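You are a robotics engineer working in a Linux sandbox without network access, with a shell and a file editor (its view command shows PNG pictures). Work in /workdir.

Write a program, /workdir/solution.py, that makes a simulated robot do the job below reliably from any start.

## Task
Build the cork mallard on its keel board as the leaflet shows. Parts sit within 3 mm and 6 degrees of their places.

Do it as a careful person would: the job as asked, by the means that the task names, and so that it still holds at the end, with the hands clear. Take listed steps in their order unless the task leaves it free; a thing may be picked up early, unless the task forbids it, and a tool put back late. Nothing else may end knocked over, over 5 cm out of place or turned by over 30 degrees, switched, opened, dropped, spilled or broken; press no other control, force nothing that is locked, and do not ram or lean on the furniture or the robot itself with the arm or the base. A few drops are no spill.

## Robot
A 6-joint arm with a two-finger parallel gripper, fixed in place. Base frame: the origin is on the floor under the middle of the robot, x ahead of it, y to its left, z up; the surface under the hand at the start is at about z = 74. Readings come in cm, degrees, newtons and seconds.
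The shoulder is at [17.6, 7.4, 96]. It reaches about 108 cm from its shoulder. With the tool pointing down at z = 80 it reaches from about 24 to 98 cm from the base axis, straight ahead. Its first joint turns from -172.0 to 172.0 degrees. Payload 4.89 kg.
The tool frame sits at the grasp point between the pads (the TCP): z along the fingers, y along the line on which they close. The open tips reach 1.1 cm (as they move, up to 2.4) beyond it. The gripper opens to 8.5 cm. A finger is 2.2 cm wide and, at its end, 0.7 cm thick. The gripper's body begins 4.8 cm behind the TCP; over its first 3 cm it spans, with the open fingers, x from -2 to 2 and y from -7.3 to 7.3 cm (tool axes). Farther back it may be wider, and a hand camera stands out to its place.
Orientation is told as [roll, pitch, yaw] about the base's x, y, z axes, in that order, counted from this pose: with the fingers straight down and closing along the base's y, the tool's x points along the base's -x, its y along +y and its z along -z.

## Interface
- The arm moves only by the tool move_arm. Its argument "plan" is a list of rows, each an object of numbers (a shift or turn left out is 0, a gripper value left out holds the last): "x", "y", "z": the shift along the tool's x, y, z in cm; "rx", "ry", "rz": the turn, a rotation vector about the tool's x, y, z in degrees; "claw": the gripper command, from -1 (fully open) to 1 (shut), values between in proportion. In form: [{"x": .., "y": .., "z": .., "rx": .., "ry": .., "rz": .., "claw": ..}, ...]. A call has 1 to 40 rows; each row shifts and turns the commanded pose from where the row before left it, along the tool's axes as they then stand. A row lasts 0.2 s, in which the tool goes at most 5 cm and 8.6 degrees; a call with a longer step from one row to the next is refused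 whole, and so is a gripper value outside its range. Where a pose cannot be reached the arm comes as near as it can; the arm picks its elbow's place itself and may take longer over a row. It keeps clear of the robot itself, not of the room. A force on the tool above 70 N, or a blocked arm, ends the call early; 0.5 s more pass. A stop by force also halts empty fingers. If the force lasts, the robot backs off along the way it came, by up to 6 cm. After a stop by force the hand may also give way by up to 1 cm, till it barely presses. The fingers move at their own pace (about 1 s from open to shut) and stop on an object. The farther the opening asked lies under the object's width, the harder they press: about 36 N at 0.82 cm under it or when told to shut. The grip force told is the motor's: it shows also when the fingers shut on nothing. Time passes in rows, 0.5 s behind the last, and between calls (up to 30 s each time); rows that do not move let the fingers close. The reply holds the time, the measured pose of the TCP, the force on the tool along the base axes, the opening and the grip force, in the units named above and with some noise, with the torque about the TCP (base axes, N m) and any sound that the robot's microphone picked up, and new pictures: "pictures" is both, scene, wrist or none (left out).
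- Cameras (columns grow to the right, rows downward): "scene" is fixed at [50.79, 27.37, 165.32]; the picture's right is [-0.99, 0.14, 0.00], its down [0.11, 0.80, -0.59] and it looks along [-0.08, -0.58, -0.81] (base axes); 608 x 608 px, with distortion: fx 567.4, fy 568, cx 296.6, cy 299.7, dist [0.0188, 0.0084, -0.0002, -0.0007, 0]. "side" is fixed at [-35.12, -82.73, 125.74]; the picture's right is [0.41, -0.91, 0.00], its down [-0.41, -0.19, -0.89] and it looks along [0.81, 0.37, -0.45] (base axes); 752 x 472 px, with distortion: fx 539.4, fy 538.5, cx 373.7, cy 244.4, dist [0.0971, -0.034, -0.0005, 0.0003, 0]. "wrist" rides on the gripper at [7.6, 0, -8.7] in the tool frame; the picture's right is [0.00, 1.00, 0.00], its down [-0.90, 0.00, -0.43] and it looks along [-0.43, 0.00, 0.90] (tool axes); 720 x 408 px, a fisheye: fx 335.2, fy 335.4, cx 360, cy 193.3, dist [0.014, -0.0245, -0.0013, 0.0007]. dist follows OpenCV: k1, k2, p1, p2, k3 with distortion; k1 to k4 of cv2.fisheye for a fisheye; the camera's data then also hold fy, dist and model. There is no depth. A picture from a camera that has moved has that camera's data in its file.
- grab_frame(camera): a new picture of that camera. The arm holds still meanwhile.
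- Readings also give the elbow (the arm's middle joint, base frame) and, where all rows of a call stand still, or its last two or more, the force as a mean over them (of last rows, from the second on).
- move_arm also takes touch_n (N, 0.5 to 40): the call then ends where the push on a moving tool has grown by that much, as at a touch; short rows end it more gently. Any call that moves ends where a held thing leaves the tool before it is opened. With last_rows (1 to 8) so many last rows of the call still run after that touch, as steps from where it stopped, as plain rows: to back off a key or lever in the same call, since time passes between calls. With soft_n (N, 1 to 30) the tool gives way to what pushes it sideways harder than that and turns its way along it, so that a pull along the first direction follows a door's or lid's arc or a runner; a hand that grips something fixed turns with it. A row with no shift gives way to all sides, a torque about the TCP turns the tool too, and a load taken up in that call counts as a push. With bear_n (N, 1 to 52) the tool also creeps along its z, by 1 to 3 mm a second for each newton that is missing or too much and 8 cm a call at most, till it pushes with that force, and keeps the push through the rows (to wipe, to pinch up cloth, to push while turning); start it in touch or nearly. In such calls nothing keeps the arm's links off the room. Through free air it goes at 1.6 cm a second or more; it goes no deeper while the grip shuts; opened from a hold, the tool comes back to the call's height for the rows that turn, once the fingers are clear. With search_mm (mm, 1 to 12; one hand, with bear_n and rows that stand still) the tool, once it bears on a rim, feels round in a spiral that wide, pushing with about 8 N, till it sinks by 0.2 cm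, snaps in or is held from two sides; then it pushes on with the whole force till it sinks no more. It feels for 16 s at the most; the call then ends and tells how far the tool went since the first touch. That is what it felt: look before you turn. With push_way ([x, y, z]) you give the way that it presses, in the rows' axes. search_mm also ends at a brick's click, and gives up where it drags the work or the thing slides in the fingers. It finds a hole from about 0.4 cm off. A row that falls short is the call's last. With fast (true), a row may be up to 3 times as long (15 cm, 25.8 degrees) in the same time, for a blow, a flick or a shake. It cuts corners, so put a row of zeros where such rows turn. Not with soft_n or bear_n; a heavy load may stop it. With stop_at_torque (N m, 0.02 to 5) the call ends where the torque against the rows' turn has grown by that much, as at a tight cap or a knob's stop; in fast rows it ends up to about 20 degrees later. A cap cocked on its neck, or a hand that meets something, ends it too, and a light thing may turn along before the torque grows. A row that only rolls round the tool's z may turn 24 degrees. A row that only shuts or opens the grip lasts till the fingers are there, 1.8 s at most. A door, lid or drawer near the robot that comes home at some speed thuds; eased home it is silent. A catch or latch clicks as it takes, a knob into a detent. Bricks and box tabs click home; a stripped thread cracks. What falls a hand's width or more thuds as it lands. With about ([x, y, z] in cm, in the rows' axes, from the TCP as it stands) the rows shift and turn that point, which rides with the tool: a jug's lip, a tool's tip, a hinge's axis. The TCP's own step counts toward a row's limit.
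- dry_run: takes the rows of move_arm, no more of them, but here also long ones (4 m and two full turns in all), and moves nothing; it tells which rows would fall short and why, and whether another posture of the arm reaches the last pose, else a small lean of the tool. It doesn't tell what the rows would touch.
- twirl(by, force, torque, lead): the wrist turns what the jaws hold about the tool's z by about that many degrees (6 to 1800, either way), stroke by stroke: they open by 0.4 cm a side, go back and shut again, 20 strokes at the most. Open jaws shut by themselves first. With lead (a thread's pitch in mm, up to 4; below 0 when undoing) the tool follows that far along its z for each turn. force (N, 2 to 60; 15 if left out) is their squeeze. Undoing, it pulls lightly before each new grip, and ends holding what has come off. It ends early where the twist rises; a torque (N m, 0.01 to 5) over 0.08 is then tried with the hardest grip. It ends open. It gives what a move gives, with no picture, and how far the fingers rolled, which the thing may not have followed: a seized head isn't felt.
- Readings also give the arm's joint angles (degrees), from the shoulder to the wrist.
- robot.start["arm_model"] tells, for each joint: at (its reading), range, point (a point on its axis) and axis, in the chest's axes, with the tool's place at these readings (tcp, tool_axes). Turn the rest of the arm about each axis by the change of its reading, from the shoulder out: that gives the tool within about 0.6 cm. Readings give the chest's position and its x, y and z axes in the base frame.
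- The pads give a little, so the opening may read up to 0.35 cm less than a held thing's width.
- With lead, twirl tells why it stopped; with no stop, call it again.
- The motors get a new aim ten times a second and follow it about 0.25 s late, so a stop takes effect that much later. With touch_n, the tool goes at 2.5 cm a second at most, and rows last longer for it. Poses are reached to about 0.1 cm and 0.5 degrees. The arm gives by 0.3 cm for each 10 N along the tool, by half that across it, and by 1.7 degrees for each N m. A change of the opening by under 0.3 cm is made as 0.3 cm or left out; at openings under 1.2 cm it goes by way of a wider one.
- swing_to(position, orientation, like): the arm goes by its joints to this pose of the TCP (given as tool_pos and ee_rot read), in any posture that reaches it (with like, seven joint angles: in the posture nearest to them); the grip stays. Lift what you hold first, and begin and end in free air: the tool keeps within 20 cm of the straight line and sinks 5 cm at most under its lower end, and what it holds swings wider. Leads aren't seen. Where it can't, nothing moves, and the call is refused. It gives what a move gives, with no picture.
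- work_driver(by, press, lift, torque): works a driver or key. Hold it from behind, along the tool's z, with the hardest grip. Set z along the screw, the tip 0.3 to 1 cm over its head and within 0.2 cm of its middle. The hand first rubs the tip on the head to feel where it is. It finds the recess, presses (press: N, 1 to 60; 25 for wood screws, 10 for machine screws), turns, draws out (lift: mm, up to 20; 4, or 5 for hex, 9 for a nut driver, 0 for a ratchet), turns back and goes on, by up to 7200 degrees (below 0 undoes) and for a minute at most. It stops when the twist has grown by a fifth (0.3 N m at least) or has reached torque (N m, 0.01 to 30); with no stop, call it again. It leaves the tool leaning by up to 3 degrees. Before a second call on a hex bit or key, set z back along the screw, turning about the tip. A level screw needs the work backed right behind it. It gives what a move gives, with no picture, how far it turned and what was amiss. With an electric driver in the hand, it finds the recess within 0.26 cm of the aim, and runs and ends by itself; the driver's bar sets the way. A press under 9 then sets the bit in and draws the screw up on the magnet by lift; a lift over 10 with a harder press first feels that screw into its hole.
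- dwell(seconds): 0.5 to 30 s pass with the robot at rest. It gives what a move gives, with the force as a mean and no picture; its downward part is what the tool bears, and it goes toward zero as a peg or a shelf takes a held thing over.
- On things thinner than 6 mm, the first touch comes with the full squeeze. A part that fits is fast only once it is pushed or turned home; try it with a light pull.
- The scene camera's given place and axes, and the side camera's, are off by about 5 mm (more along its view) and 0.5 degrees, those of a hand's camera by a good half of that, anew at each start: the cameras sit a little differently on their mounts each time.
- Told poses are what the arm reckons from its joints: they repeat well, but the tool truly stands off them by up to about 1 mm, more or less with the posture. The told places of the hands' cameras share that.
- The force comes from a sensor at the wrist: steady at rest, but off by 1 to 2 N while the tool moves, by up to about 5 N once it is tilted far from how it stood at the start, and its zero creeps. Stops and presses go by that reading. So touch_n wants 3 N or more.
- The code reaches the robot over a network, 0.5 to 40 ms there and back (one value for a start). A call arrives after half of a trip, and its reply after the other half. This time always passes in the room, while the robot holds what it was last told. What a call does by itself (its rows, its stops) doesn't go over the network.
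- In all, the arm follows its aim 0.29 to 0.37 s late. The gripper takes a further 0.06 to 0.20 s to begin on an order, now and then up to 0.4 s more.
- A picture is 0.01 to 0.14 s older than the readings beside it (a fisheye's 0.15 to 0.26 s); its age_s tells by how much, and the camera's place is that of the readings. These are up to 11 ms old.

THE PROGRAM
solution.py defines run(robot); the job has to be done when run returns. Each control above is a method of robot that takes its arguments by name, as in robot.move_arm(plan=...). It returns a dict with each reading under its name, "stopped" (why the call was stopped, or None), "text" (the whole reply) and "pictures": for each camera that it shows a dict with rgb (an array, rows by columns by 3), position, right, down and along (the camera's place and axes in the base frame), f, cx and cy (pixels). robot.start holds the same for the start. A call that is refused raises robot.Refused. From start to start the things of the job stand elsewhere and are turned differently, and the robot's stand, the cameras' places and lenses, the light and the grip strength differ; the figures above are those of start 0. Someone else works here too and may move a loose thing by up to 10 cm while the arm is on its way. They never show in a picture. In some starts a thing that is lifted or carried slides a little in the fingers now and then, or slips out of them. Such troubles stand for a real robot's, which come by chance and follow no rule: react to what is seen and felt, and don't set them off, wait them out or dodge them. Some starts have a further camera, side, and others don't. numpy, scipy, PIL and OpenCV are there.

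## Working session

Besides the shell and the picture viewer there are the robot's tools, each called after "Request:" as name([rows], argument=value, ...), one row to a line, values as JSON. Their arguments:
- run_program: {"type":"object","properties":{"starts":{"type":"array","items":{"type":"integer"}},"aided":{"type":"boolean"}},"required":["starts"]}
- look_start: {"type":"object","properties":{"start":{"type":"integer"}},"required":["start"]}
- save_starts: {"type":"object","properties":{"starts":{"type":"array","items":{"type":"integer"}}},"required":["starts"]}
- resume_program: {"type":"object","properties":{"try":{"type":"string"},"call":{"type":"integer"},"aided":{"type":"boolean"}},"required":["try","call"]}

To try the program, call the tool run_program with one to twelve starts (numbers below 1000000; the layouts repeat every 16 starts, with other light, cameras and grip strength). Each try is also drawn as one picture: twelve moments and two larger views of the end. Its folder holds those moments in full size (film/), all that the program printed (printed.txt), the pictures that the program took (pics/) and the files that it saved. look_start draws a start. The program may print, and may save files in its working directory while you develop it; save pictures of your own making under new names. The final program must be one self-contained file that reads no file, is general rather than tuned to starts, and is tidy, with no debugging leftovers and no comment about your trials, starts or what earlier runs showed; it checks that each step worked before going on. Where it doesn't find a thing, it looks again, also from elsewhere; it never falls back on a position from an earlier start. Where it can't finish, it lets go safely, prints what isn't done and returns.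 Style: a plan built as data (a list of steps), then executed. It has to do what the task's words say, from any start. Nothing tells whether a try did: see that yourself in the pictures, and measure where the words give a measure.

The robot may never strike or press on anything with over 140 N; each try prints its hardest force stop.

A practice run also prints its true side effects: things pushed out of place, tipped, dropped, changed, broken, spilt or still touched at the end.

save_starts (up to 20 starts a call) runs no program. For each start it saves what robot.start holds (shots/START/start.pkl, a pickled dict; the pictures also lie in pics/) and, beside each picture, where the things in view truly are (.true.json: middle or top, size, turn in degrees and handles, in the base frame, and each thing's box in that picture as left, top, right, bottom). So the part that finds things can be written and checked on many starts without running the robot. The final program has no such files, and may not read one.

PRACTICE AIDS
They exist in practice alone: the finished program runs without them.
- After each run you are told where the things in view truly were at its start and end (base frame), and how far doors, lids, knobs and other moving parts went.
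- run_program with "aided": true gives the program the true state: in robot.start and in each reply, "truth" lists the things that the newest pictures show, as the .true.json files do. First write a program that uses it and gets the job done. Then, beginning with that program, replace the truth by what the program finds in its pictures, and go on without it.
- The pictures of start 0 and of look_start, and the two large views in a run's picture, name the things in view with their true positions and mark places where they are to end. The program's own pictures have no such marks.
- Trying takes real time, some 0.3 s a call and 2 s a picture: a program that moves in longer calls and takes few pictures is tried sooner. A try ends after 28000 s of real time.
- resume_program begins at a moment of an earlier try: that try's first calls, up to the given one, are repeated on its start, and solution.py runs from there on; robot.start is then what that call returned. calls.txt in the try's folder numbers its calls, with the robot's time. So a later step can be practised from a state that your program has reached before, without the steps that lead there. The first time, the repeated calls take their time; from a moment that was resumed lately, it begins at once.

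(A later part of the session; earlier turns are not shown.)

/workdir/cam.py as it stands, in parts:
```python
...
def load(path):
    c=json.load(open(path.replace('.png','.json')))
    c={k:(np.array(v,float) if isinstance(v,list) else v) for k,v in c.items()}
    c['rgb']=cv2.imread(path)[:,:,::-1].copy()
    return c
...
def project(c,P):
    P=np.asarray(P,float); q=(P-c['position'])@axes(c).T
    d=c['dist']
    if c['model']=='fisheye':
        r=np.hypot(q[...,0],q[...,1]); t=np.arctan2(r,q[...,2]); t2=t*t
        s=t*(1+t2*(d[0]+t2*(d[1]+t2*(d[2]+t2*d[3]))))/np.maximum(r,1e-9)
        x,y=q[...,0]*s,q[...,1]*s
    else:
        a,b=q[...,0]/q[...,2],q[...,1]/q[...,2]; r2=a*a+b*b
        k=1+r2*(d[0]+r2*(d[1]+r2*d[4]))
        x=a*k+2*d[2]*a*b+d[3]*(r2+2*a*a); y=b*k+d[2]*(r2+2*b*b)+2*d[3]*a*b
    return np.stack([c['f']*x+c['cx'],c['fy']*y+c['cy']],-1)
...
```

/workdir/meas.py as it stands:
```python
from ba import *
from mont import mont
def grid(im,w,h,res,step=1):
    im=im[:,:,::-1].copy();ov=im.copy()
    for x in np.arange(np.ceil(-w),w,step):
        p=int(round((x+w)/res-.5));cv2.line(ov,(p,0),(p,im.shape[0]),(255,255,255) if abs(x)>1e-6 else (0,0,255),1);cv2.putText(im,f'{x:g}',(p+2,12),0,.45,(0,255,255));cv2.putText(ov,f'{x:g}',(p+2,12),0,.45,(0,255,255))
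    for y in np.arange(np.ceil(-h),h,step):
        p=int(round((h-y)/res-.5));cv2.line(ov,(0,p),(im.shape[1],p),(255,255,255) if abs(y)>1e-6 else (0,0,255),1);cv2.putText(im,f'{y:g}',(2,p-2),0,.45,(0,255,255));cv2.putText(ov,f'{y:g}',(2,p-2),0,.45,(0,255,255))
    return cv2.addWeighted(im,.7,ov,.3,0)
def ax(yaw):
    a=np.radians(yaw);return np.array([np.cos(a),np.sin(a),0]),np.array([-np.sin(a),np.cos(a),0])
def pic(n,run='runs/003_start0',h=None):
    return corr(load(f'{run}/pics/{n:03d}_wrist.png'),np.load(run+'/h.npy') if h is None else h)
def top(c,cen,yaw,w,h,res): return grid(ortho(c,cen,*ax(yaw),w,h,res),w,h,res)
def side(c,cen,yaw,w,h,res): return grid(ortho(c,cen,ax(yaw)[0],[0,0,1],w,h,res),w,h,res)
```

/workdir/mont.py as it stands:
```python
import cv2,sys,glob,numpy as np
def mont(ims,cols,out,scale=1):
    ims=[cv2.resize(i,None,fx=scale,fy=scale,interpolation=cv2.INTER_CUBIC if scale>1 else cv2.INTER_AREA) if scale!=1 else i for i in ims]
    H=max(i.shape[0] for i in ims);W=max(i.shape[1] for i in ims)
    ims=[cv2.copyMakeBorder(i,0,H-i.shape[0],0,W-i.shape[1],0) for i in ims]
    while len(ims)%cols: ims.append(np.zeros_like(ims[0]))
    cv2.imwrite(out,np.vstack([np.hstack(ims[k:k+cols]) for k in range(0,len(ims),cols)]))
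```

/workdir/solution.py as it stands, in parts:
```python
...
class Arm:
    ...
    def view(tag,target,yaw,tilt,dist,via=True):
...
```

```bash
cd /workdir; head -44 runs/004_start0/printed.txt | cut -c1-190; python3 -c "
from mont import *
f=sorted(glob.glob('runs/004_start0/pics/*wrist.png'))[1:]
print([x[-13:-10] for x in f])
mont([cv2.imread(x)[110:280,270:450] for x in f[:14]],5,'v/c.png',2.2)
"
```

```text
go [ 53.  -44.5  96. ] -> [53.02, -44.48, 96.1] [-0.2, -0.1, -135.1] F [-0.4, 0.5, -0.3] w 8.5 0.0 q [-55.3, 23.6, 0.0, 88.3, 111.8, 90.1, 79.8] None t 4.4
raw {'x': 0} 2 {} d tool [-0.   -0.   -0.01] [53.02, -44.48, 96.11] [-0.2, -0.1, -135.0] 5.5 [-0.4, 0.7, -0.2] [-0.4, 0.51, -0.06]
raw {'x': 0} 2 {} d tool [0.   0.   0.01] [53.02, -44.48, 96.1] [-0.2, -0.1, -135.0] 6.5 [-0.4, 0.3, -0.2] [-0.4, 0.52, -0.08]
raw {'x': 0} 2 {} d tool [0. 0. 0.] [53.02, -44.48, 96.1] [-0.2, -0.1, -135.0] 7.5 [-0.3, 0.5, 0.1] [-0.4, 0.52, -0.09]
raw {'x': 0.02} 2 {} d tool [0. 0. 0.] [53.02, -44.48, 96.1] [-0.2, -0.1, -135.0] 8.5 [-0.5, 0.6, -0.1] None
raw {'x': 0.02} 2 {} d tool [0. 0. 0.] [53.02, -44.48, 96.1] [-0.2, -0.1, -135.0] 9.5 [0.0, 0.7, -0.1] None
raw {'x': 0.02} 2 {} d tool [0. 0. 0.] [53.02, -44.48, 96.1] [-0.2, -0.1, -135.0] 10.5 [-0.5, 0.5, 0.1] None
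raw {'x': -0.02} 2 {} d tool [0. 0. 0.] [53.02, -44.48, 96.1] [-0.2, -0.1, -135.0] 11.6 [-0.5, 0.8, -0.2] None
raw {'x': -0.02} 2 {} d tool [0. 0. 0.] [53.02, -44.48, 96.1] [-0.2, -0.1, -135.0] 12.6 [-0.5, 0.5, -0.1] None
raw {'x': -0.02} 2 {} d tool [0. 0. 0.] [53.02, -44.48, 96.1] [-0.2, -0.1, -135.0] 13.6 [-0.5, 0.3, -0.2] None
raw {'x': 0.05} 2 {} d tool [0. 0. 0.] [53.02, -44.48, 96.1] [-0.2, -0.1, -135.0] 14.6 [-0.4, 0.5, -0.1] None
raw {'x': 0.05} 2 {} d tool [0.14 0.01 0.03] [53.13, -44.39, 96.07] [-0.2, -0.1, -135.0] 15.6 [-0.3, 0.7, -0.3] None
raw {'x': -0.05} 2 {} d tool [-0.15 -0.02  0.  ] [53.01, -44.48, 96.07] [-0.2, -0.1, -135.0] 16.6 [-0.1, 1.0, -0.2] None
raw {'x': -0.05} 2 {} d tool [0. 0. 0.] [53.01, -44.48, 96.07] [-0.2, -0.1, -135.0] 17.6 [-0.2, 0.8, 0.0] None
raw {'x': 0.1} 2 {} d tool [ 0.16  0.04 -0.02] [53.15, -44.4, 96.09] [-0.2, -0.1, -135.0] 18.7 [0.2, 1.0, -1.1] None
raw {'x': 0.1} 2 {} d tool [0.   0.   0.01] [53.15, -44.4, 96.08] [-0.2, -0.1, -135.0] 19.7 [0.1, 0.8, -0.8] None
raw {'x': -0.1} 2 {} d tool [0. 0. 0.] [53.15, -44.4, 96.08] [-0.2, -0.1, -135.0] 20.7 [0.1, 0.7, -1.0] None
raw {'x': -0.1} 2 {} d tool [-0.15 -0.02 -0.02] [53.03, -44.49, 96.1] [-0.2, -0.1, -135.0] 21.7 [0.2, 0.5, -0.7] None
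raw {'x': 0.3} 2 {} d tool [0.29 0.01 0.02] [53.24, -44.29, 96.08] [-0.2, -0.1, -135.0] 22.7 [0.5, 0.2, -0.9] None
raw {'x': -0.3} 2 {} d tool [-0.28 -0.03  0.02] [53.02, -44.47, 96.06] [-0.2, -0.1, -135.0] 23.7 [0.4, 0.2, -0.7] None
raw {'x': 1} 2 {} d tool [0.95 0.05 0.08] [53.73, -43.83, 95.98] [-0.2, -0.1, -135.0] 24.8 [-0.2, 0.0, -0.4] None
raw {'x': -1} 2 {} d tool [-0.99 -0.07  0.  ] [52.98, -44.48, 95.98] [-0.2, -0.1, -135.0] 25.8 [-0.4, 0.1, 0.1] None
raw {'x': 1} 2 {} d tool [ 0.98  0.06 -0.02] [53.71, -43.83, 96.0] [-0.2, -0.1, -135.0] 26.8 [-0.3, 0.1, -0.1] None
raw {'x': -1} 2 {} d tool [-0.95 -0.06  0.  ] [53.0, -44.46, 96.0] [-0.2, -0.1, -135.0] 27.8 [0.1, 0.6, -0.4] None
raw {'rz': 0.1} 2 {} d tool [ 0.01  0.01 -0.  ] [53.01, -44.46, 96.0] [-0.2, -0.1, -135.0] 28.8 [0.0, 0.6, -0.4] None
raw {'rz': 0.1} 2 {} d tool [0. 0. 0.] [53.01, -44.46, 96.0] [-0.2, -0.1, -135.0] 29.8 [0.4, 0.6, -0.5] None
raw {'rz': -0.1} 2 {} d tool [0. 0. 0.] [53.01, -44.46, 96.0] [-0.2, -0.1, -135.0] 30.9 [0.4, 0.4, -0.6] None
raw {'rz': -0.1} 2 {} d tool [0. 0. 0.] [53.01, -44.46, 96.0] [-0.2, -0.1, -135.0] 31.9 [-0.1, 0.4, -0.5] None
raw {'rz': 0.5} 2 {} d tool [0. 0. 0.] [53.01, -44.46, 96.0] [-0.2, -0.1, -135.5] 32.9 [0.2, 0.1, -0.8] None
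raw {'rz': -0.5} 2 {} d tool [0. 0. 0.] [53.01, -44.46, 96.0] [-0.2, -0.1, -135.0] 33.9 [-0.1, 0.4, -0.4] None
raw {'z': 1} 2 {} d tool [0.  0.  0.9] [53.01, -44.46, 95.1] [-0.2, -0.1, -135.0] 34.9 [0.5, 1.2, -0.2] None
raw {'z': 1} 2 {} d tool [-0.01  0.03  1.04] [53.02, -44.49, 94.06] [-0.2, -0.1, -135.0] 35.9 [0.8, 0.2, -0.3] None
raw {'z': -1} 2 {} d tool [-0.   -0.03 -0.95] [53.0, -44.47, 95.01] [-0.2, -0.1, -135.0] 37.0 [0.3, 0.2, -0.5] None
raw {'z': -1} 2 {} d tool [-0.01  0.   -1.06] [53.0, -44.48, 96.07] [-0.2, -0.1, -135.0] 38.0 [-0.3, 0.7, -0.7] None
raw {'z': 3} 2 {} d tool [0.01 0.   3.04] [53.0, -44.47, 93.03] [-0.2, -0.1, -135.0] 39.0 [-0.4, 0.2, 0.2] None
raw {'z': -3} 2 {} d tool [ 0.    0.01 -2.98] [53.02, -44.48, 96.01] [-0.2, -0.1, -135.0] 40.0 [0.0, 0.3, -0.7] None
raw {'z': 0.5} 6 {'touch_n': 4} d tool [-0.    0.02  2.98] [53.02, -44.49, 93.03] [-0.2, -0.1, -135.0] 41.8 [0.3, -0.3, -0.4] None
raw {'z': -3} 1 {} d tool [ 0.02 -0.03 -3.03] [53.02, -44.46, 96.06] [-0.1, -0.1, -135.0] 42.6 [0.4, 1.1, -1.3] None
raw {'z': 0.5} 6 {'touch_n': 4} d tool [-0.01  0.01  3.04] [53.01, -44.47, 93.02] [-0.2, -0.1, -135.0] 44.4 [-0.4, 0.9, 0.0] None
raw {'z': -3} 1 {} d tool [-0.01  0.02 -3.06] [53.03, -44.49, 96.08] [-0.1, -0.1, -135.0] 45.3 [-0.3, 0.6, -0.1] None
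go [ 53.  -44.5  96. ] -> [53.03, -44.47, 95.97] [0.2, 0.2, -135.0] F [0.3, 0.1, 0.0] w 8.5 0.2 q [-55.5, 23.5, 0.0, 88.8, 112.4, 89.8, 79.6] None t 46.5
go [ 53.  -44.5  96. ] -> [53.02, -44.57, 95.97] [-0.2, -0.1, -135.0] F [-0.1, -0.1, -0.4] w 8.5 0.1 q [-55.4, 23.8, 0.0, 88.3, 111.9, 90.1, 79.7] None t 47.7
go [ 53.  -44.5  96. ] -> [52.93, -44.46, 95.98] [-0.2, -0.1, -135.0] F [-0.3, -0.1, 0.0] w 8.5 0.0 q [-55.4, 23.6, 0.0, 88.5, 112.0, 90.1, 79.7] None t 48.9
go [ 53.  -44.5  96. ] -> [53.03, -44.47, 96.07] [0.2, 0.2, -135.0] F [1.2, 0.2, -0.6] w 8.5 0.1 q [-55.4, 23.4, 0.0, 88.7, 112.3, 89.8, 79.6] None t 50.1
['059', '060', '064', '065', '069', '071', '072', '076', '080', '086', '087', '091', '095', '099', '100']
```

View /workdir/v/c.png

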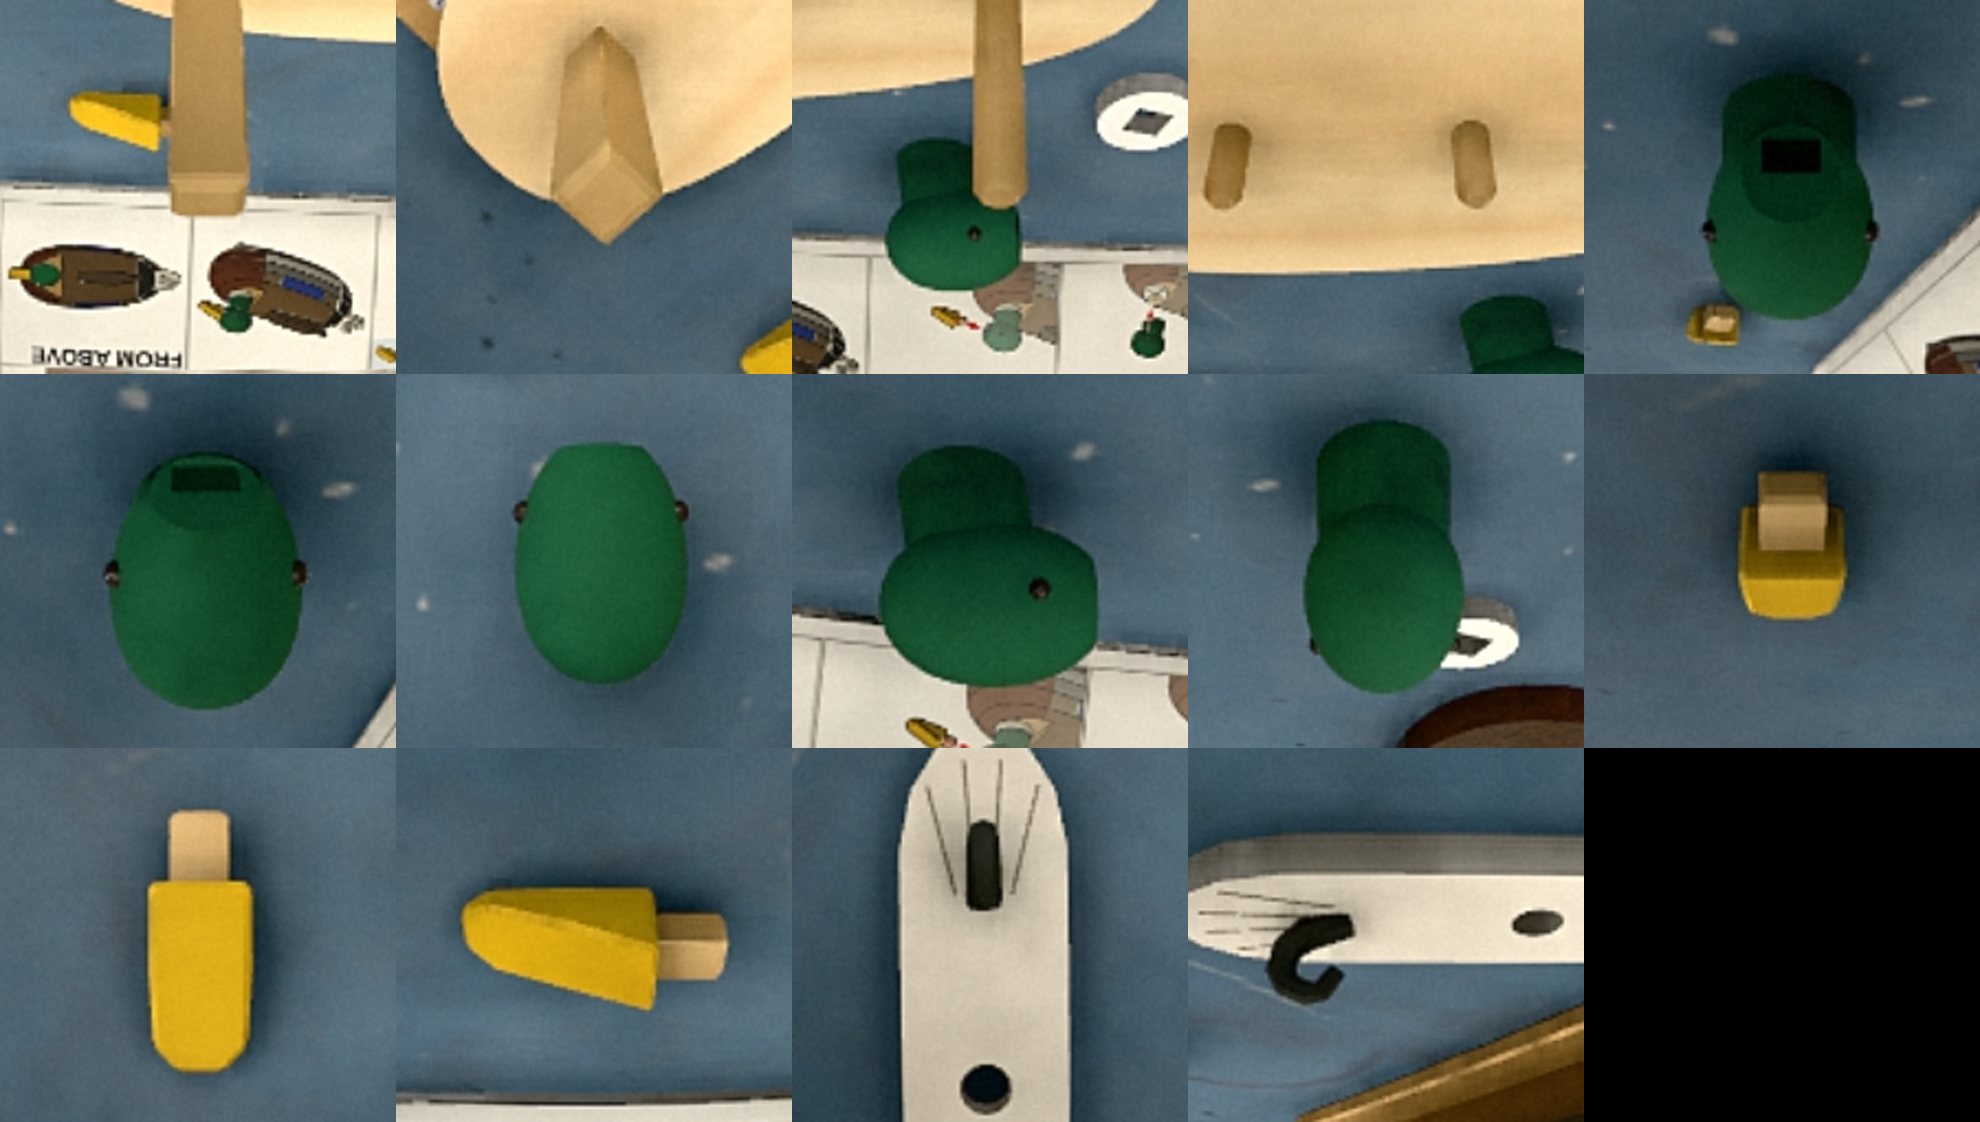

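```bash
mkdir -p /workdir/src; cd /workdir; cat > src/a_vision.py <<'E'
import itertools

import cv2
import numpy as np
from scipy.spatial import ConvexHull
from scipy.spatial.transform import Rotation

# ---------------------------------------------------------------- poses (4 x 4, cm, degrees)

EX, EY, EZ = np.eye(3)


def pose(at=(0, 0, 0), turn=(0, 0, 0)):
    """A pose from a position and a rotation vector."""
    result = np.eye(4)
    result[:3, :3] = Rotation.from_rotvec(turn, degrees=True).as_matrix()
    result[:3, 3] = at
    return result


def flat(x, y, z, yaw=0.0):
    return pose((x, y, z), (0, 0, yaw))


def inverse(frame):
    result = np.eye(4)
    result[:3, :3] = frame[:3, :3].T
    result[:3, 3] = -frame[:3, :3].T @ frame[:3, 3]
    return result


def apply(frame, points):
    return np.asarray(points, float) @ frame[:3, :3].T + frame[:3, 3]


def shifted(frame, by):
    return pose(by) @ frame


def turn_of(frame):
    return Rotation.from_matrix(frame[:3, :3]).as_rotvec(degrees=True)


def yaw_of(frame):
    return np.degrees(np.arctan2(frame[1, 0], frame[0, 0]))


def wrap(angle, period=360.0):
    return (angle + period / 2) % period - period / 2


def unit(vectors):
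    vectors = np.asarray(vectors, float)
    return vectors / np.maximum(np.linalg.norm(vectors, axis=-1, keepdims=True), 1e-12)


def norm(vector):
    return float(np.linalg.norm(vector))


# ---------------------------------------------------------------- shapes

# How the colour changes across an edge: this mix of red, green and blue falls going outward.
LIGHT = (0.6, 0.4, 0.0)
SHADE = (-0.5, -0.5, 0.0)
WARM = (0.9, 0.0, -0.9)
GREEN = (-0.6, 1.2, -0.6)
ANY = (0.0, 0.0, 0.0)


class Solid:
    """A convex body; its outline, and its sharp upper edges if 'crease' is set, show in pictures."""

    def __init__(self, points, outline=None, crease=None, keep=None):
        self.points = np.asarray(points, float)
        hull = ConvexHull(self.points)
        self.planes = np.unique(hull.equations.round(5), axis=0)
        face, corner = np.nonzero(hull.neighbors > np.arange(len(hull.neighbors))[:, None])
        ends = np.stack([hull.simplices[face, (corner + k) % 3] for k in (1, 2)], 1)
        normals = np.stack([hull.equations[face, :3], hull.equations[hull.neighbors[face, corner], :3]], 1)
        normals = np.where(normals[:, :1, 2:] >= normals[:, 1:, 2:], normals, normals[:, ::-1])
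        used = np.sum(normals[:, 0] * normals[:, 1], 1) < 0.99999
        if keep:
            used &= keep(self.points[ends].mean(1))
        self.ends, self.normals = ends[used], normals[used]
        self.outline, self.crease = outline, crease

    def covers(self, eye, points):
        """Which of the points lie behind this body, seen from the eye."""
        height = self.planes[:, :3] @ eye + self.planes[:, 3] + 0.01
        rate = (points - eye) @ self.planes[:, :3].T
        share = -height / np.where(np.abs(rate) < 1e-9, 1e-9, rate)
        enter = np.where(rate < 0, share, 0).max(1)
        leave = np.where(rate >= 0, share, 1).min(1)
        return enter < np.minimum(leave, 1)


class Rim:
    """The mouth of a hole (or a marking) on a flat face, listed anticlockwise about the face's normal."""

    def __init__(self, points, outline=LIGHT, crease=LIGHT, face=EZ, closed=True):
        self.points = np.asarray(points, float)
        index = np.arange(len(self.points) - (not closed))
        self.ends = np.stack([index, (index + 1) % len(self.points)], 1)
        walls = unit(np.cross(face, self.points[self.ends[:, 1]] - self.points[self.ends[:, 0]]))
        self.normals = np.stack([np.broadcast_to(face, walls.shape), walls], 1)
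        self.outline, self.crease = outline, crease


class Shape:
    def __init__(self, *pieces):
        self.pieces = pieces
        self.solids = [piece for piece in pieces if isinstance(piece, Solid)]
        self.points = np.concatenate([piece.points for piece in pieces])
        self.low, self.high = self.points.min(0), self.points.max(0)
        self.middle = (self.low + self.high) / 2

    def edges(self, eye, spacing):
        """Points on the edges that show from the eye: place, direction, way out, tone and piece."""
        found = []
        for number, piece in enumerate(self.pieces):
            first, last = piece.points[piece.ends[:, 0]], piece.points[piece.ends[:, 1]]
            sight = unit(eye - (first + last) / 2)
            facing = np.sum(piece.normals * sight[:, None], 2)
            shows = facing > 0
            outline = shows[:, 0] & ~shows[:, 1] if isinstance(piece, Rim) else shows[:, 0] != shows[:, 1]
            sharp = np.sum(piece.normals[:, 0] * piece.normals[:, 1], 1) < 0.6
            crease = shows.all(1) & sharp & (facing[:, 1] > 0.03)
            for chosen, tone in ((outline, piece.outline), (crease, piece.crease)):
                index = np.nonzero(chosen)[0]
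                if tone is None or not len(index):
                    continue
                run = last[index] - first[index]
                length = np.linalg.norm(np.cross(run, sight[index]), axis=1) / spacing
                total = np.cumsum(length)
                marks = np.arange(0.5, total[-1])
                which = np.searchsorted(total, marks)
                share = 1 - (total[which] - marks) / length[which]
                index, run = index[which], run[which]
                place = first[index] + share[:, None] * run
                upper, lower = piece.normals[index, 0], piece.normals[index, 1]
                across = unit(np.cross(run, sight[index]))
                out = upper + lower if chosen is outline else lower - upper
                across *= np.sign(np.sum(across * out, 1))[:, None]
                seen = np.ones(len(place), bool)
                for solid in self.solids:
                    if solid is not piece and not (isinstance(piece, Rim) and solid is self.solids[0]):
                        seen &= ~solid.covers(eye, place + 0.06 * across)
                found.append(np.column_stack([place, unit(run), across, np.tile(tone, (len(place), 1)),
                                              np.full(len(place), number), piece.ends[index], share])[seen])
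        return np.concatenate(found) if found else np.zeros((0, 16))


def at_height(outline, z):
    return np.column_stack([outline, np.full(len(outline), z)])


def stack(*layers):
    return np.concatenate([at_height(outline, z) for outline, z in layers])


def circle(radius, x=0.0, count=32):
    angle = np.arange(count) * 2 * np.pi / count
    return np.column_stack([x + radius * np.cos(angle), radius * np.sin(angle)])


def oblong(half_x, half_y, x=0.0, corner=0.0):
    if not corner:
        return np.array([(half_x, -half_y), (half_x, half_y), (-half_x, half_y), (-half_x, -half_y)]) + (x, 0)
    half = np.array([(half_x - corner, -half_y), (half_x, corner - half_y),
                     (half_x, half_y - corner), (half_x - corner, half_y)])
    return np.concatenate([half, -half]) + (x, 0)


def egg(x, half_length, half_width, taper, power, count=64):
    angle = (np.arange(count) + 0.5) * 2 * np.pi / count
    along, across = (np.sign(wave) * np.abs(wave) ** (2 / power) for wave in (np.cos(angle), np.sin(angle)))
    return np.column_stack([x + half_length * along, half_width * across * (1 + taper * along)])


def ball(middle, radii, count=12):
    lift = (np.arange(count) + 0.5) * np.pi / count
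    points = stack(*[(circle(np.sin(a), count=2 * count), np.cos(a)) for a in lift])
    return np.asarray(middle) + points[:, [2, 0, 1]] * radii


def block(low, high):
    return np.array(list(itertools.product(*zip(low, high))), float)


def tip_reach(opening):
    """How far the fingertips stand beyond the TCP; they swing on 5.7 cm links."""
    return 5.7 * np.sqrt(1 - (opening / 11.4 - 0.104) ** 2) - 3.27


def hand_blocks(opening):
    """The fingers and the gripper's body as boxes (low and high corners) in the tool frame."""
    tip, half = tip_reach(opening), opening / 2
    blocks = [((-2.0, -7.3, -8.0), (2.0, 7.3, -4.8))]
    for side in (-1, 1):
        for depth, inner, outer, top, bottom in ((1.1, half, half + 0.8, tip - 3.9, tip),
                                                 (0.8, half, half + 1.5, tip - 3.9, tip - 1.9),
                                                 (1.9, half + 0.2, half + 3.2, -4.8, tip - 3.7)):
            near, far = sorted((side * inner, side * outer))
            blocks.append(((-depth, near, top), (depth, far, bottom)))
    return blocks


# ---------------------------------------------------------------- pictures

class View:
    """One picture with its lens and the told place of its camera."""

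    def __init__(self, picture, tool=None, opening=None):
        self.rgb = cv2.GaussianBlur(np.asarray(picture["rgb"], np.float32), (0, 0), 0.6)
        self.focal = np.array([picture["f"], picture.get("fy", picture["f"])], float)
        self.centre = np.array([picture["cx"], picture["cy"]], float)
        self.dist = np.append(np.asarray(picture.get("dist", ()), float), np.zeros(5))[:5]
        self.fisheye = picture.get("model") == "fisheye"
        self.told = pose(picture["position"])
        axes = np.column_stack([picture["right"], picture["down"], picture["along"]])
        self.told[:3, :3] = Rotation.from_matrix(axes).as_matrix()
        self.tool = tool
        self.hand = [] if tool is None else [Solid(block(np.subtract(low, 0.12), np.add(high, 0.12)))
                                             for low, high in hand_blocks(opening)]

    def camera(self, mount):
        """The camera's pose; 'mount' corrects how the hand camera sits on the gripper."""
        return self.told if self.tool is None else self.told @ pose(mount[:3], mount[3:])

    def pixels(self, points):
        """Where points, given in the camera's frame, show."""
        k = self.dist
        if self.fisheye:
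            radius = np.maximum(np.hypot(points[..., :1], points[..., 1:2]), 1e-9)
            angle = np.arctan2(radius, points[..., 2:])
            bent = angle * np.polyval([k[3], k[2], k[1], k[0], 1], angle ** 2)
            return points[..., :2] * bent / radius * self.focal + self.centre
        depth = np.maximum(points[..., 2], 1e-3)
        x, y = (np.clip(points[..., axis] / depth, -1.2, 1.2) for axis in (0, 1))
        square = x * x + y * y
        gain = np.polyval([k[4], k[1], k[0], 1], square)
        return np.stack([x * gain + 2 * k[2] * x * y + k[3] * (square + 2 * x * x),
                         y * gain + 2 * k[3] * x * y + k[2] * (square + 2 * y * y)], -1) * self.focal + self.centre

    def inside(self, pixels, margin=2):
        height, width = self.rgb.shape[:2]
        within = ((pixels > margin) & (pixels < (width - 1 - margin, height - 1 - margin))).all(-1)
        if self.fisheye:
            within &= np.linalg.norm(pixels - self.centre, axis=-1) < width / 2 - 8 - margin
        return within

    def colours(self, pixels):
        grid = pixels.reshape(len(pixels), -1, 2).astype(np.float32)
        values = cv2.remap(self.rgb, grid[..., 0], grid[..., 1], cv2.INTER_LINEAR, borderMode=cv2.BORDER_REPLICATE)
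        return values.reshape(pixels.shape[:-1] + (3,))

    def behind_hand(self, eye, points):
        hidden = np.zeros(len(points), bool)
        for solid in self.hand:
            hidden |= solid.covers(apply(inverse(self.tool), eye), apply(inverse(self.tool), points))
        return hidden

    def find_edges(self, pixels, outward, tones, reach):
        """Along each outward direction, the distance (pixels) to the likeliest edge, and its contrast."""
        steps = np.arange(-np.ceil(2 * reach) - 3, np.ceil(2 * reach) + 4) / 2
        sideways = outward[:, ::-1] * (1, -1)
        line = pixels[:, None] + steps[None, :, None] * outward[:, None]
        profile = sum(self.colours(line + shift * sideways[:, None]) for shift in (-1.0, 0.0, 1.0)) / 3
        fall = profile[:, :-4] + profile[:, 1:-3] - profile[:, 3:-1] - profile[:, 4:]
        contrast = np.where(tones.any(1)[:, None], np.sum(fall * tones[:, None], 2),
                            0.6 * np.linalg.norm(fall, axis=2)) / 2
        before, middle, after = contrast[:, :-2], contrast[:, 1:-1], contrast[:, 2:]
        steps = steps[3:-3]
        merit = np.sqrt(np.maximum(middle, 0)) * np.exp(-0.7 * (steps / reach) ** 2)
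        merit *= (middle >= before) & (middle > after)
        rows, best = np.arange(len(pixels)), merit.argmax(1)
        before, middle, after = before[rows, best], middle[rows, best], after[rows, best]
        fine = 0.25 * (before - after) / np.minimum(before - 2 * middle + after, -1e-6)
        return steps[best] + np.clip(fine, -0.25, 0.25), np.where(merit[rows, best] > 0, middle, 0)


def match_edges(view, camera, shape, place, reach, others=(), spacing=3.0):
    """Pair the edges of the shape at 'place' with those in the picture; None if too little shows."""
    to_camera = inverse(camera) @ place
    eye = inverse(to_camera)[:3, 3]
    edges = shape.edges(eye, spacing * norm(eye - shape.middle) / view.focal[0])
    pixels = view.pixels(apply(to_camera, edges[:, :3]))
    points = apply(place, edges[:, :3])
    seen = view.inside(pixels) & ~view.behind_hand(camera[:3, 3], points)
    for other, other_place in others:
        back = inverse(other_place)
        for solid in other.solids:
            seen &= ~solid.covers(apply(back, camera[:3, 3]), apply(back, points))
    if seen.sum() < 8:
        return None
    edges, pixels = edges[seen], pixels[seen]
    along, across = (view.pixels(apply(to_camera, edges[:, :3] + 0.01 * edges[:, k:k + 3])) - pixels for k in (3, 6))
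    outward = unit(along[:, ::-1] * (1, -1))
    outward *= np.sign(np.sum(outward * across, 1))[:, None]
    offset, contrast = view.find_edges(pixels, outward, edges[:, 9:12], reach)
    return {"edges": edges, "outward": outward, "offset": offset, "pixels": pixels + offset[:, None] * outward,
            "weight": np.clip((contrast - 2.0) / 10.0, 0, 1)}


def settle(misses, values, spread, scale, rounds=3):
    """Robust Gauss-Newton steps; 'spread' is how far each value is expected to lie from zero."""
    free = np.nonzero(spread > 0)[0]
    values = np.array(values, float)
    miss, weight = misses(values)
    slopes = np.column_stack([(misses(values + 0.01 * np.eye(len(values))[k])[0] - miss) / 0.01 for k in free])
    prior = 1 / spread[free] ** 2
    for _ in range(rounds):
        trust = weight / (1 + (miss / scale) ** 2) ** 2 / max(1.0, scale) ** 2
        stiffness = slopes.T @ (trust[:, None] * slopes) + np.diag(prior)
        step = -np.linalg.solve(stiffness, slopes.T @ (trust * miss) + prior * values[free])
        values[free] += step
        miss = miss + slopes @ step
    return values
E
cat > shapefit.py <<'E'
import sys; sys.path.insert(0,'/workdir/src')
from a_vision import *
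import cam as C, glob
from mont import mont
MOUNT=np.eye(4);MOUNT[:3,:3]=Rotation.from_matrix(np.array([[0,1,0],[-.9026,0,-.4305],[-.4305,0,.9026]]).T).as_matrix();MOUNT[:3,3]=(7.63,0,-8.66)
def wv(run,n,opening=8.5):
    c=C.load(f'{glob.glob(f"/workdir/runs/{run:03d}_*")[0]}/pics/{n:03d}_wrist.png');v=View(c)
    v=View(c,v.told@inverse(MOUNT),opening);v.raw=c['rgb'];v.name=f'{run}/{n}';return v
def draw(v,camera,shape,place,reach=2.5,S=3,pad=15,size=None,others=()):
    m=match_edges(v,camera,shape,place,reach,others)
    raw=v.raw if hasattr(v,'raw') else np.clip(v.rgb,0,255).astype(np.uint8)
    if m is None: return raw[:,:,::-1].copy()
    p=m['pixels']-m['offset'][:,None]*m['outward']
    lo=np.maximum(p.min(0)-pad,0).astype(int);hi=(p.max(0)+pad).astype(int)
    im=raw[lo[1]:hi[1],lo[0]:hi[0],::-1]
    if size: S=min(size/im.shape[0],size/im.shape[1])
    im=cv2.resize(im,None,fx=S,fy=S,interpolation=cv2.INTER_CUBIC)
    for q,o,w in zip(p,m['offset'],m['weight']):
        col=(0,0,255) if w<.1 else (0,255,0) if abs(o)<.7 else (255,0,255)
        cv2.circle(im,tuple(np.round(((q-lo+.5)*S-.5)*16).astype(int)),16,col,-1,cv2.LINE_AA,4)
    cv2.putText(im,getattr(v,'name',''),(3,14),0,.5,(0,255,255))
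    return im
def shapefit(items,mount,mount_spread,reaches=(6,4,3,2,2)):
    """items: dict(name, build(params, raw)->Shape, params{name:(value,spread)}, place, views)"""
    for reach in reaches:
        keys=[];sp=list(mount_spread);data=[]
        for it in items:
            it['k0']=len(sp);sp+=list(it.get('spread',[.5,.5,0,0,0,3]))+[s for v,s in it['params'].values()]
            P={k:v for k,(v,s) in it['params'].items()}
            sh=it['build'](**P);it['shape']=sh
            off=np.cumsum([0]+[len(p.points) for p in sh.pieces])
            it['dV']=[(it['build'](**{**P,k:P[k]+.01}).points-sh.points)/.01 if it['params'][k][1] else sh.points*0 for k in P]
            for v in it['views']:
                m=match_edges(v,v.camera(mount),sh,it['place'],reach)
                if m is None: continue
                e=m['edges'];o=off[e[:,12].astype(int)]
                data.append((it,v,m,o+e[:,13].astype(int),o+e[:,14].astype(int),e[:,15:16]))
        def misses(x):
            out=[];W=[]
            for it in items:
                k=it['k0'];it['V']=it['shape'].points+sum(a*b for a,b in zip(x[k+6:],it['dV']));it['T']=it['place']@pose(x[k:k+3],x[k+3:k+6])
            for it,v,m,i,j,t in data:
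                q=v.pixels(apply(inverse(v.camera(mount+x[:6]))@it['T'],it['V'][i]*(1-t)+it['V'][j]*t))
                out.append(np.sum((q-m['pixels'])*m['outward'],1));W.append(m['weight'])
            return np.concatenate(out),np.concatenate(W)
        sp=np.array(sp,float);x=settle(misses,np.zeros(len(sp)),sp,max(.7,reach/2.5),6)
        e,w=misses(x);mount=mount+x[:6]
        for it in items:
            it['place']=it['T'];k=it['k0']+6
            it['params']={n:(v+d,s) for (n,(v,s)),d in zip(it['params'].items(),x[k:])}
    print('mount',mount.round(3),'median',np.median(abs(e[w>.3])).round(3))
    for it in items:
        it['shape']=it['build'](**{k:v for k,(v,s) in it['params'].items()})
        print(it['name'],it['place'][:3,3].round(2),turn_of(it['place']).round(2),{k:round(float(v),3) for k,(v,s) in it['params'].items()})
    return mount
E
cat > m1.py <<'E'
from shapefit import *
def pin(r,x,h,c,cz): return stack((circle(r,x),0),(circle(r,x),h-cz),(circle(r-c,x),h))
def keel(x0,a,b,e,n,d,hw,h,c,cz,r,hd,p1,p2,rp,hp):
    return Shape(Solid(stack((egg(x0,a,b,e,n),0),(egg(x0,a-.4,b-.3,e,n),-.6)),LIGHT,LIGHT,keep=lambda p:p[:,2]>-.01),
      Solid(stack((oblong(hw,hw,d),0),(oblong(hw,hw,d),h-cz),(oblong(hw-c,hw-c,d),h)),ANY),
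      Solid(pin(r,-d,hd,.12,.15),ANY),Solid(pin(rp,p1,hp,.12,.15),SHADE),Solid(pin(rp,p2,hp,.12,.15),SHADE))
def ring(dark):
  def f(x0,a,b,e,n,x1,a1,b1,h,d,hw,r,cx,cl,cw,cc,notch=None,nw=None,nz=None):
    P=[Solid(stack((egg(x0,a,b,e,n),h),(egg(x1,a1,b1,e,n),0)),ANY if notch else WARM,ANY if dark else WARM,keep=(lambda p:(p[:,2]>.01)) if not notch else (lambda p:(p[:,2]<.01)|(p[:,0]>-9.5))),
       Rim(at_height(oblong(hw,hw,d),h),ANY if dark else LIGHT),Rim(at_height(circle(r,-d),nz or h)),Rim(at_height(oblong(cl,cw,cx,cc),h),WARM)]
    if notch: P.append(Rim([(-10,-nw,h),(notch,-nw,h),(notch,nw,h),(-10,nw,h)],closed=False))
    return Shape(*P)
  return f
S=.3
def pp(**k): return {a:(b if isinstance(b,tuple) else (b,S)) for a,b in k.items()}
common=dict(d=8,hw=.75,r=.55,cx=.1,cl=5.7,cw=2.8,cc=1.4)
items=[dict(name='keel',build=keel,params=pp(x0=0,a=12.2,b=5.2,e=.13,n=2.2,d=8,hw=.7,h=8.4,c=(.12,.02),cz=(.15,.02),r=.5,hd=5.8,p1=2.4,p2=-2.6,rp=.38,hp=1.7),place=flat(53.07,-44.43,78.4,-135),spread=[.5,.5,.5,0,0,3],views=[wv(3,n) for n in (14,15,17,18,19,23,27)]+[wv(4,n) for n in (59,60,64,65)]),
 dict(name='tan',build=ring(0),params=pp(x0=.2,a=12.9,b=5.55,e=.13,n=2.2,x1=(0,0),a1=(12.2,0),b1=(5.25,0),h=1.8,**common),place=flat(17.8,-57.3,74,-135),views=[wv(3,n) for n in (31,32,36)]),
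 dict(name='dark',build=ring(1),params=pp(x0=.2,a=12.7,b=5.45,e=.13,n=2.2,x1=(0.2,0),a1=(12.9,0),b1=(5.55,0),h=1.7,**common),place=flat(79.9,-25.9,74,-133),views=[wv(3,n) for n in (50,51,55)]),
 dict(name='notched',build=ring(0),params=pp(x0=0,a=11.5,b=4.9,e=.13,n=2.2,x1=.2,a1=12.5,b1=5.4,h=1.7,**common,notch=-6.3,nw=1.85,nz=.85),place=flat(33.35,-72.15,74,154),views=[wv(3,n) for n in (40,42,46)]),
]
mount=np.load('runs/003_start0/h.npy')
mount=shapefit(items,mount,[.3]*6,(8,6,4,3,2,2))
np.save('mount0.npy',mount)
mont([draw(v,v.camera(mount),it['shape'],it['place'],size=620) for it in items for v in it['views'][::2]],3,'v/a.png')
E
time python3 m1.py
```

```text
mount [-0.038 -0.181  0.766  0.004  0.16   0.061] median 0.153
keel [ 53.18 -44.5   78.26] [  -0.     -0.   -135.04] {'x0': 0.197, 'a': 12.274, 'b': 5.3, 'e': 0.112, 'n': 2.398, 'd': 8.008, 'hw': 0.683, 'h': 8.544, 'c': 0.141, 'cz': 0.195, 'r': 0.496, 'hd': 6.061, 'p1': 2.407, 'p2': -2.596, 'rp': 0.397, 'hp': 1.738}
tan [ 17.83 -57.33  74.  ] [  -0.     -0.   -134.81] {'x0': 0.201, 'a': 12.988, 'b': 5.601, 'e': 0.119, 'n': 2.4, 'x1': 0.0, 'a1': 12.2, 'b1': 5.25, 'h': 1.81, 'd': 8.003, 'hw': 0.759, 'r': 0.549, 'cx': 0.102, 'cl': 5.697, 'cw': 2.796, 'cc': 1.409}
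dark [ 79.99 -25.91  74.  ] [  -0.     -0.   -133.11] {'x0': 0.182, 'a': 12.771, 'b': 5.507, 'e': 0.119, 'n': 2.396, 'x1': 0.2, 'a1': 12.9, 'b1': 5.55, 'h': 1.761, 'd': 7.988, 'hw': 0.758, 'r': 0.552, 'cx': 0.103, 'cl': 5.684, 'cw': 2.791, 'cc': 1.401}
notched [ 33.33 -72.27  74.  ] [  0.    0.  153.5] {'x0': 0.048, 'a': 11.514, 'b': 4.902, 'e': 0.122, 'n': 2.405, 'x1': 0.172, 'a1': 12.923, 'b1': 5.479, 'h': 1.749, 'd': 7.994, 'hw': 0.754, 'r': 0.548, 'cx': 0.098, 'cl': 5.689, 'cw': 2.79, 'cc': 1.401, 'notch': -6.201, 'nw': 1.869, 'nz': 0.759}
real	0m3.197s
user	0m3.791s
sys	0m0.228s
```

View /workdir/v/a.png

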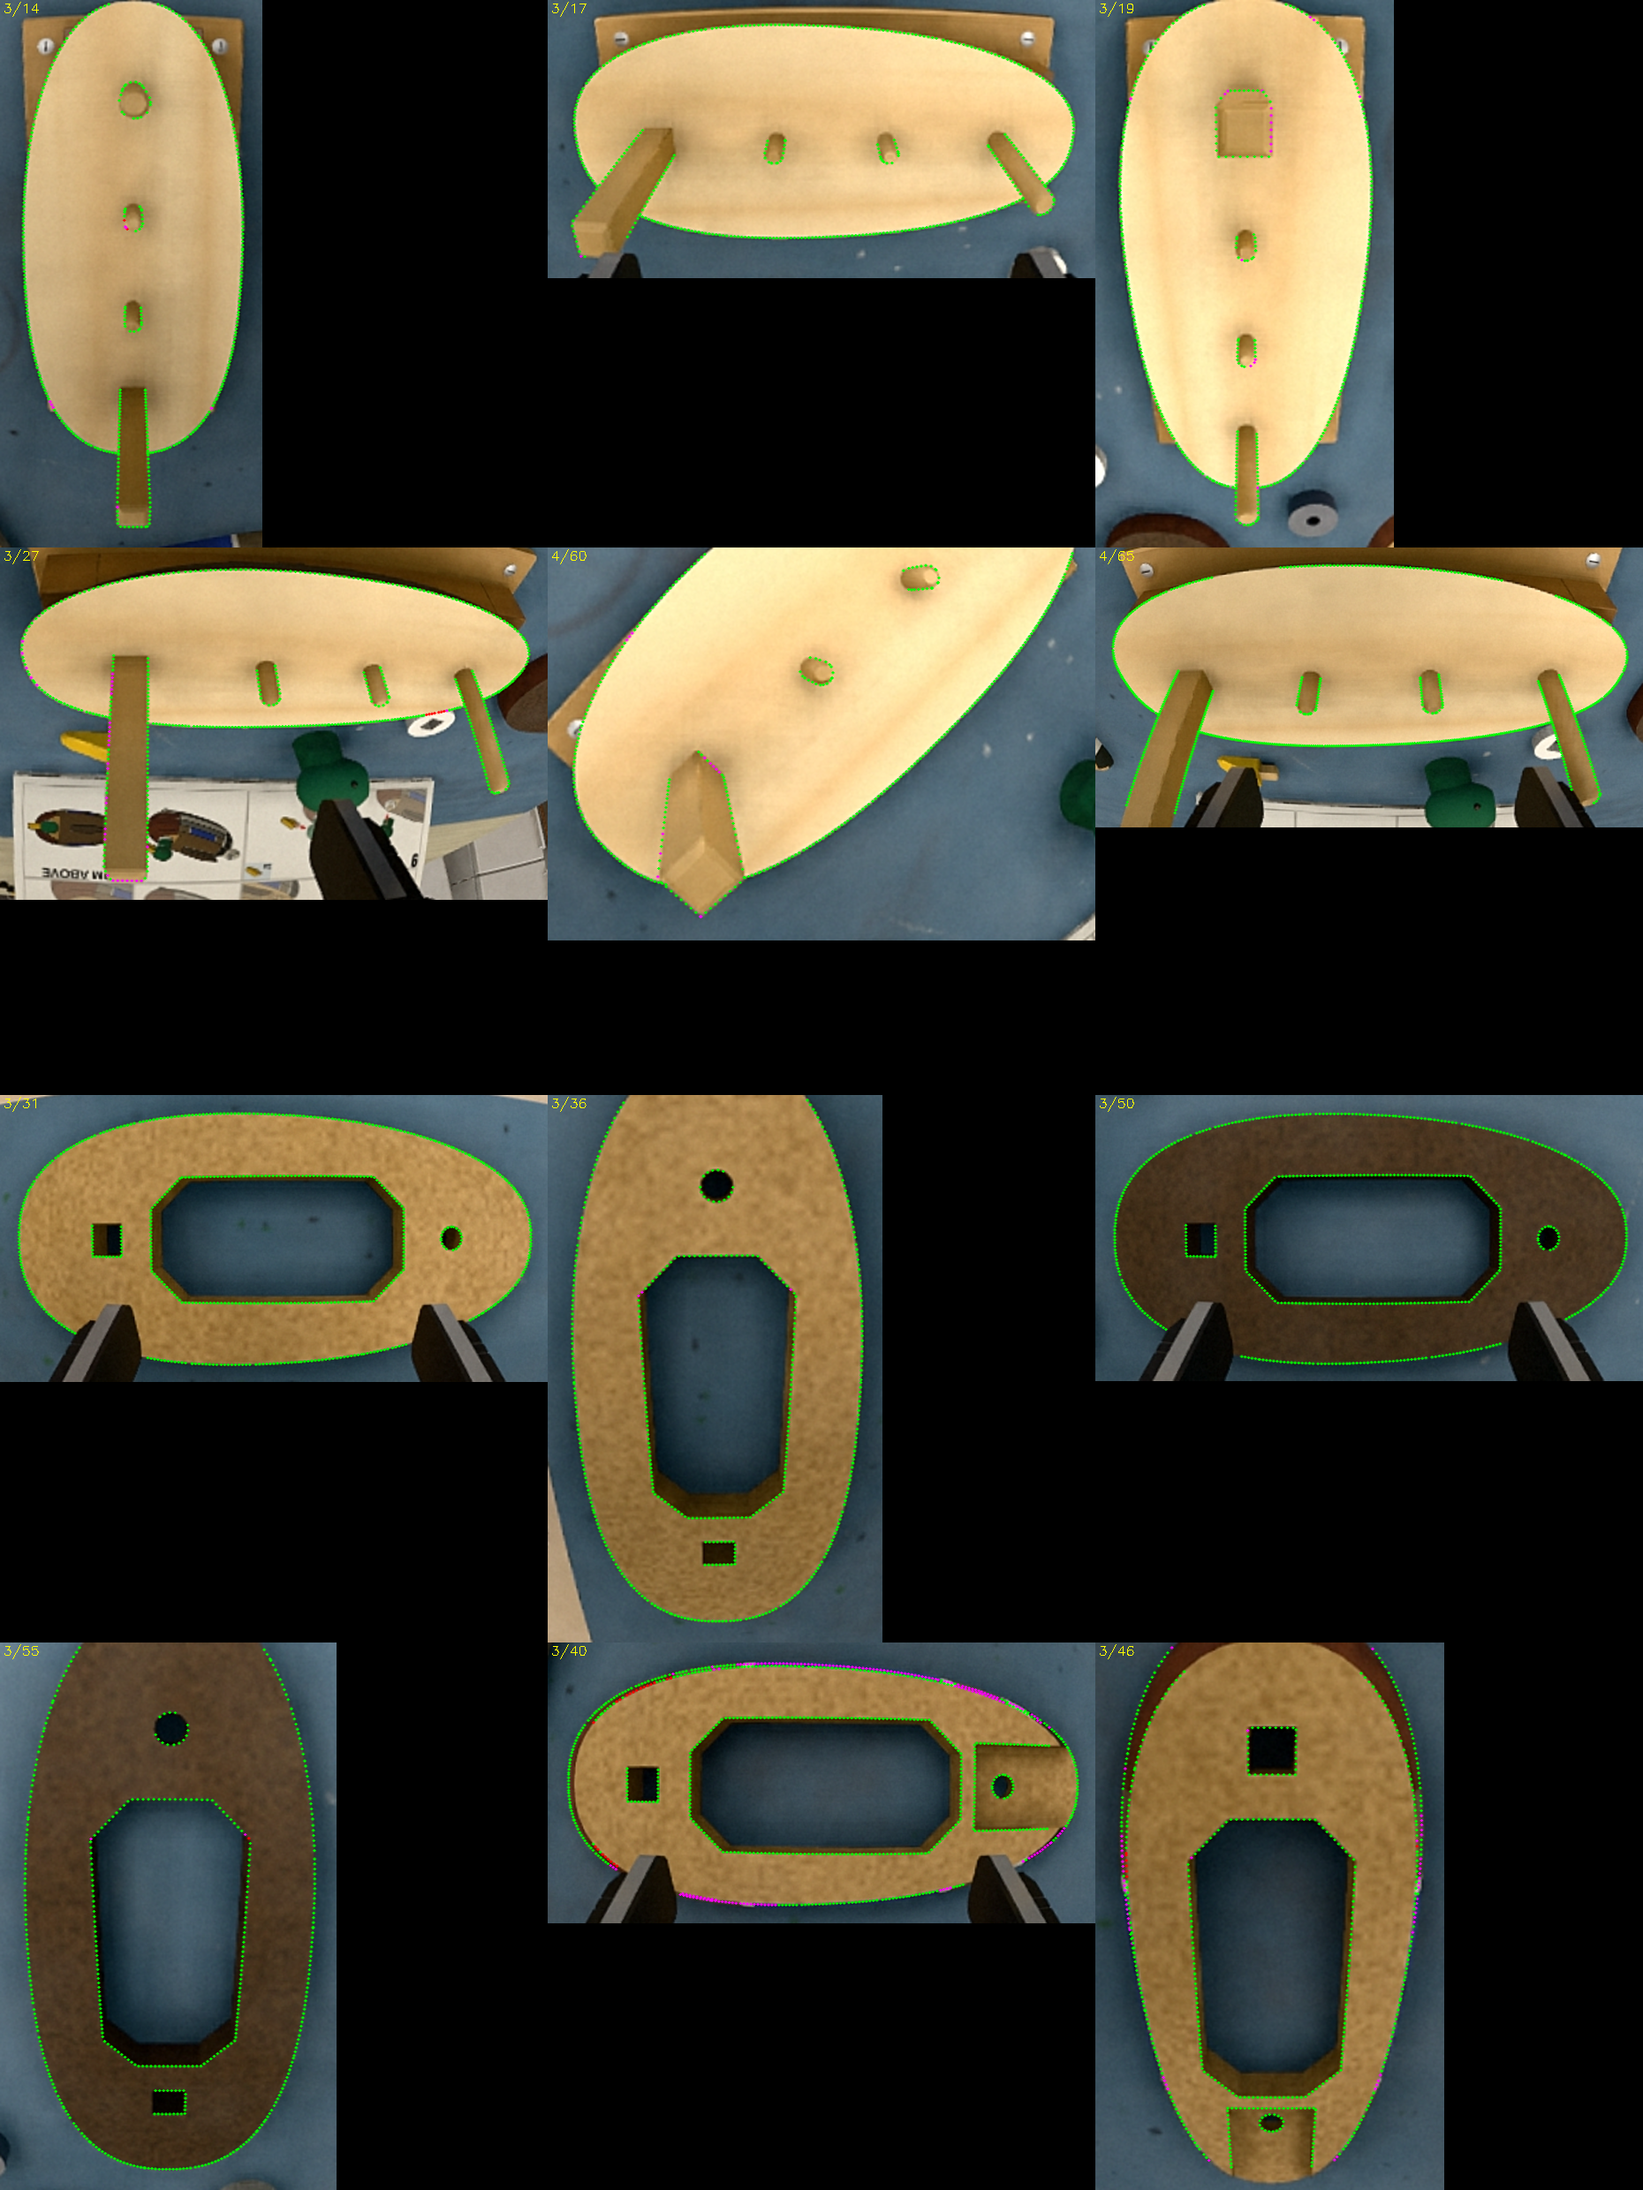

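```bash
cd /workdir; python3 -c "
from meas import *
h=np.load('mount0.npy')
P=lambda r,n: pic(n,f'runs/00{r}_start0',h)
r=.018
H=[68.5,-50.8,0];B=[55.8,-62.7,0];T=[47,-31.1,0]
z=lambda p,z:[p[0],p[1],z]
ex=ax(54)[0]
mont([top(P(4,72),z(H,77.9),54,5,3.6,r),side(P(4,76),z(H,77),54,5,3.6,r),side(P(4,69),z(H,77)+2.7*ex,144,5,3.6,r),
top(P(4,87),z(B,75.2),-140,5,3.6,r),side(P(4,91),z(B,74)+ax(-140)[1]*-1.05,-140,5,3.6,r),side(P(4,86),z(B,74)+ax(-140)[0]*-1.25,-50,5,3.6,r),
top(P(4,95),z(T,75),-7,5,3.6,r),side(P(4,99),z(T,74),-7,5,3.6,r),top(P(3,84),[71,-42.5,74.9],29,5,3.6,r)],3,'v/a.png')
"
```

```text
(no output)
```

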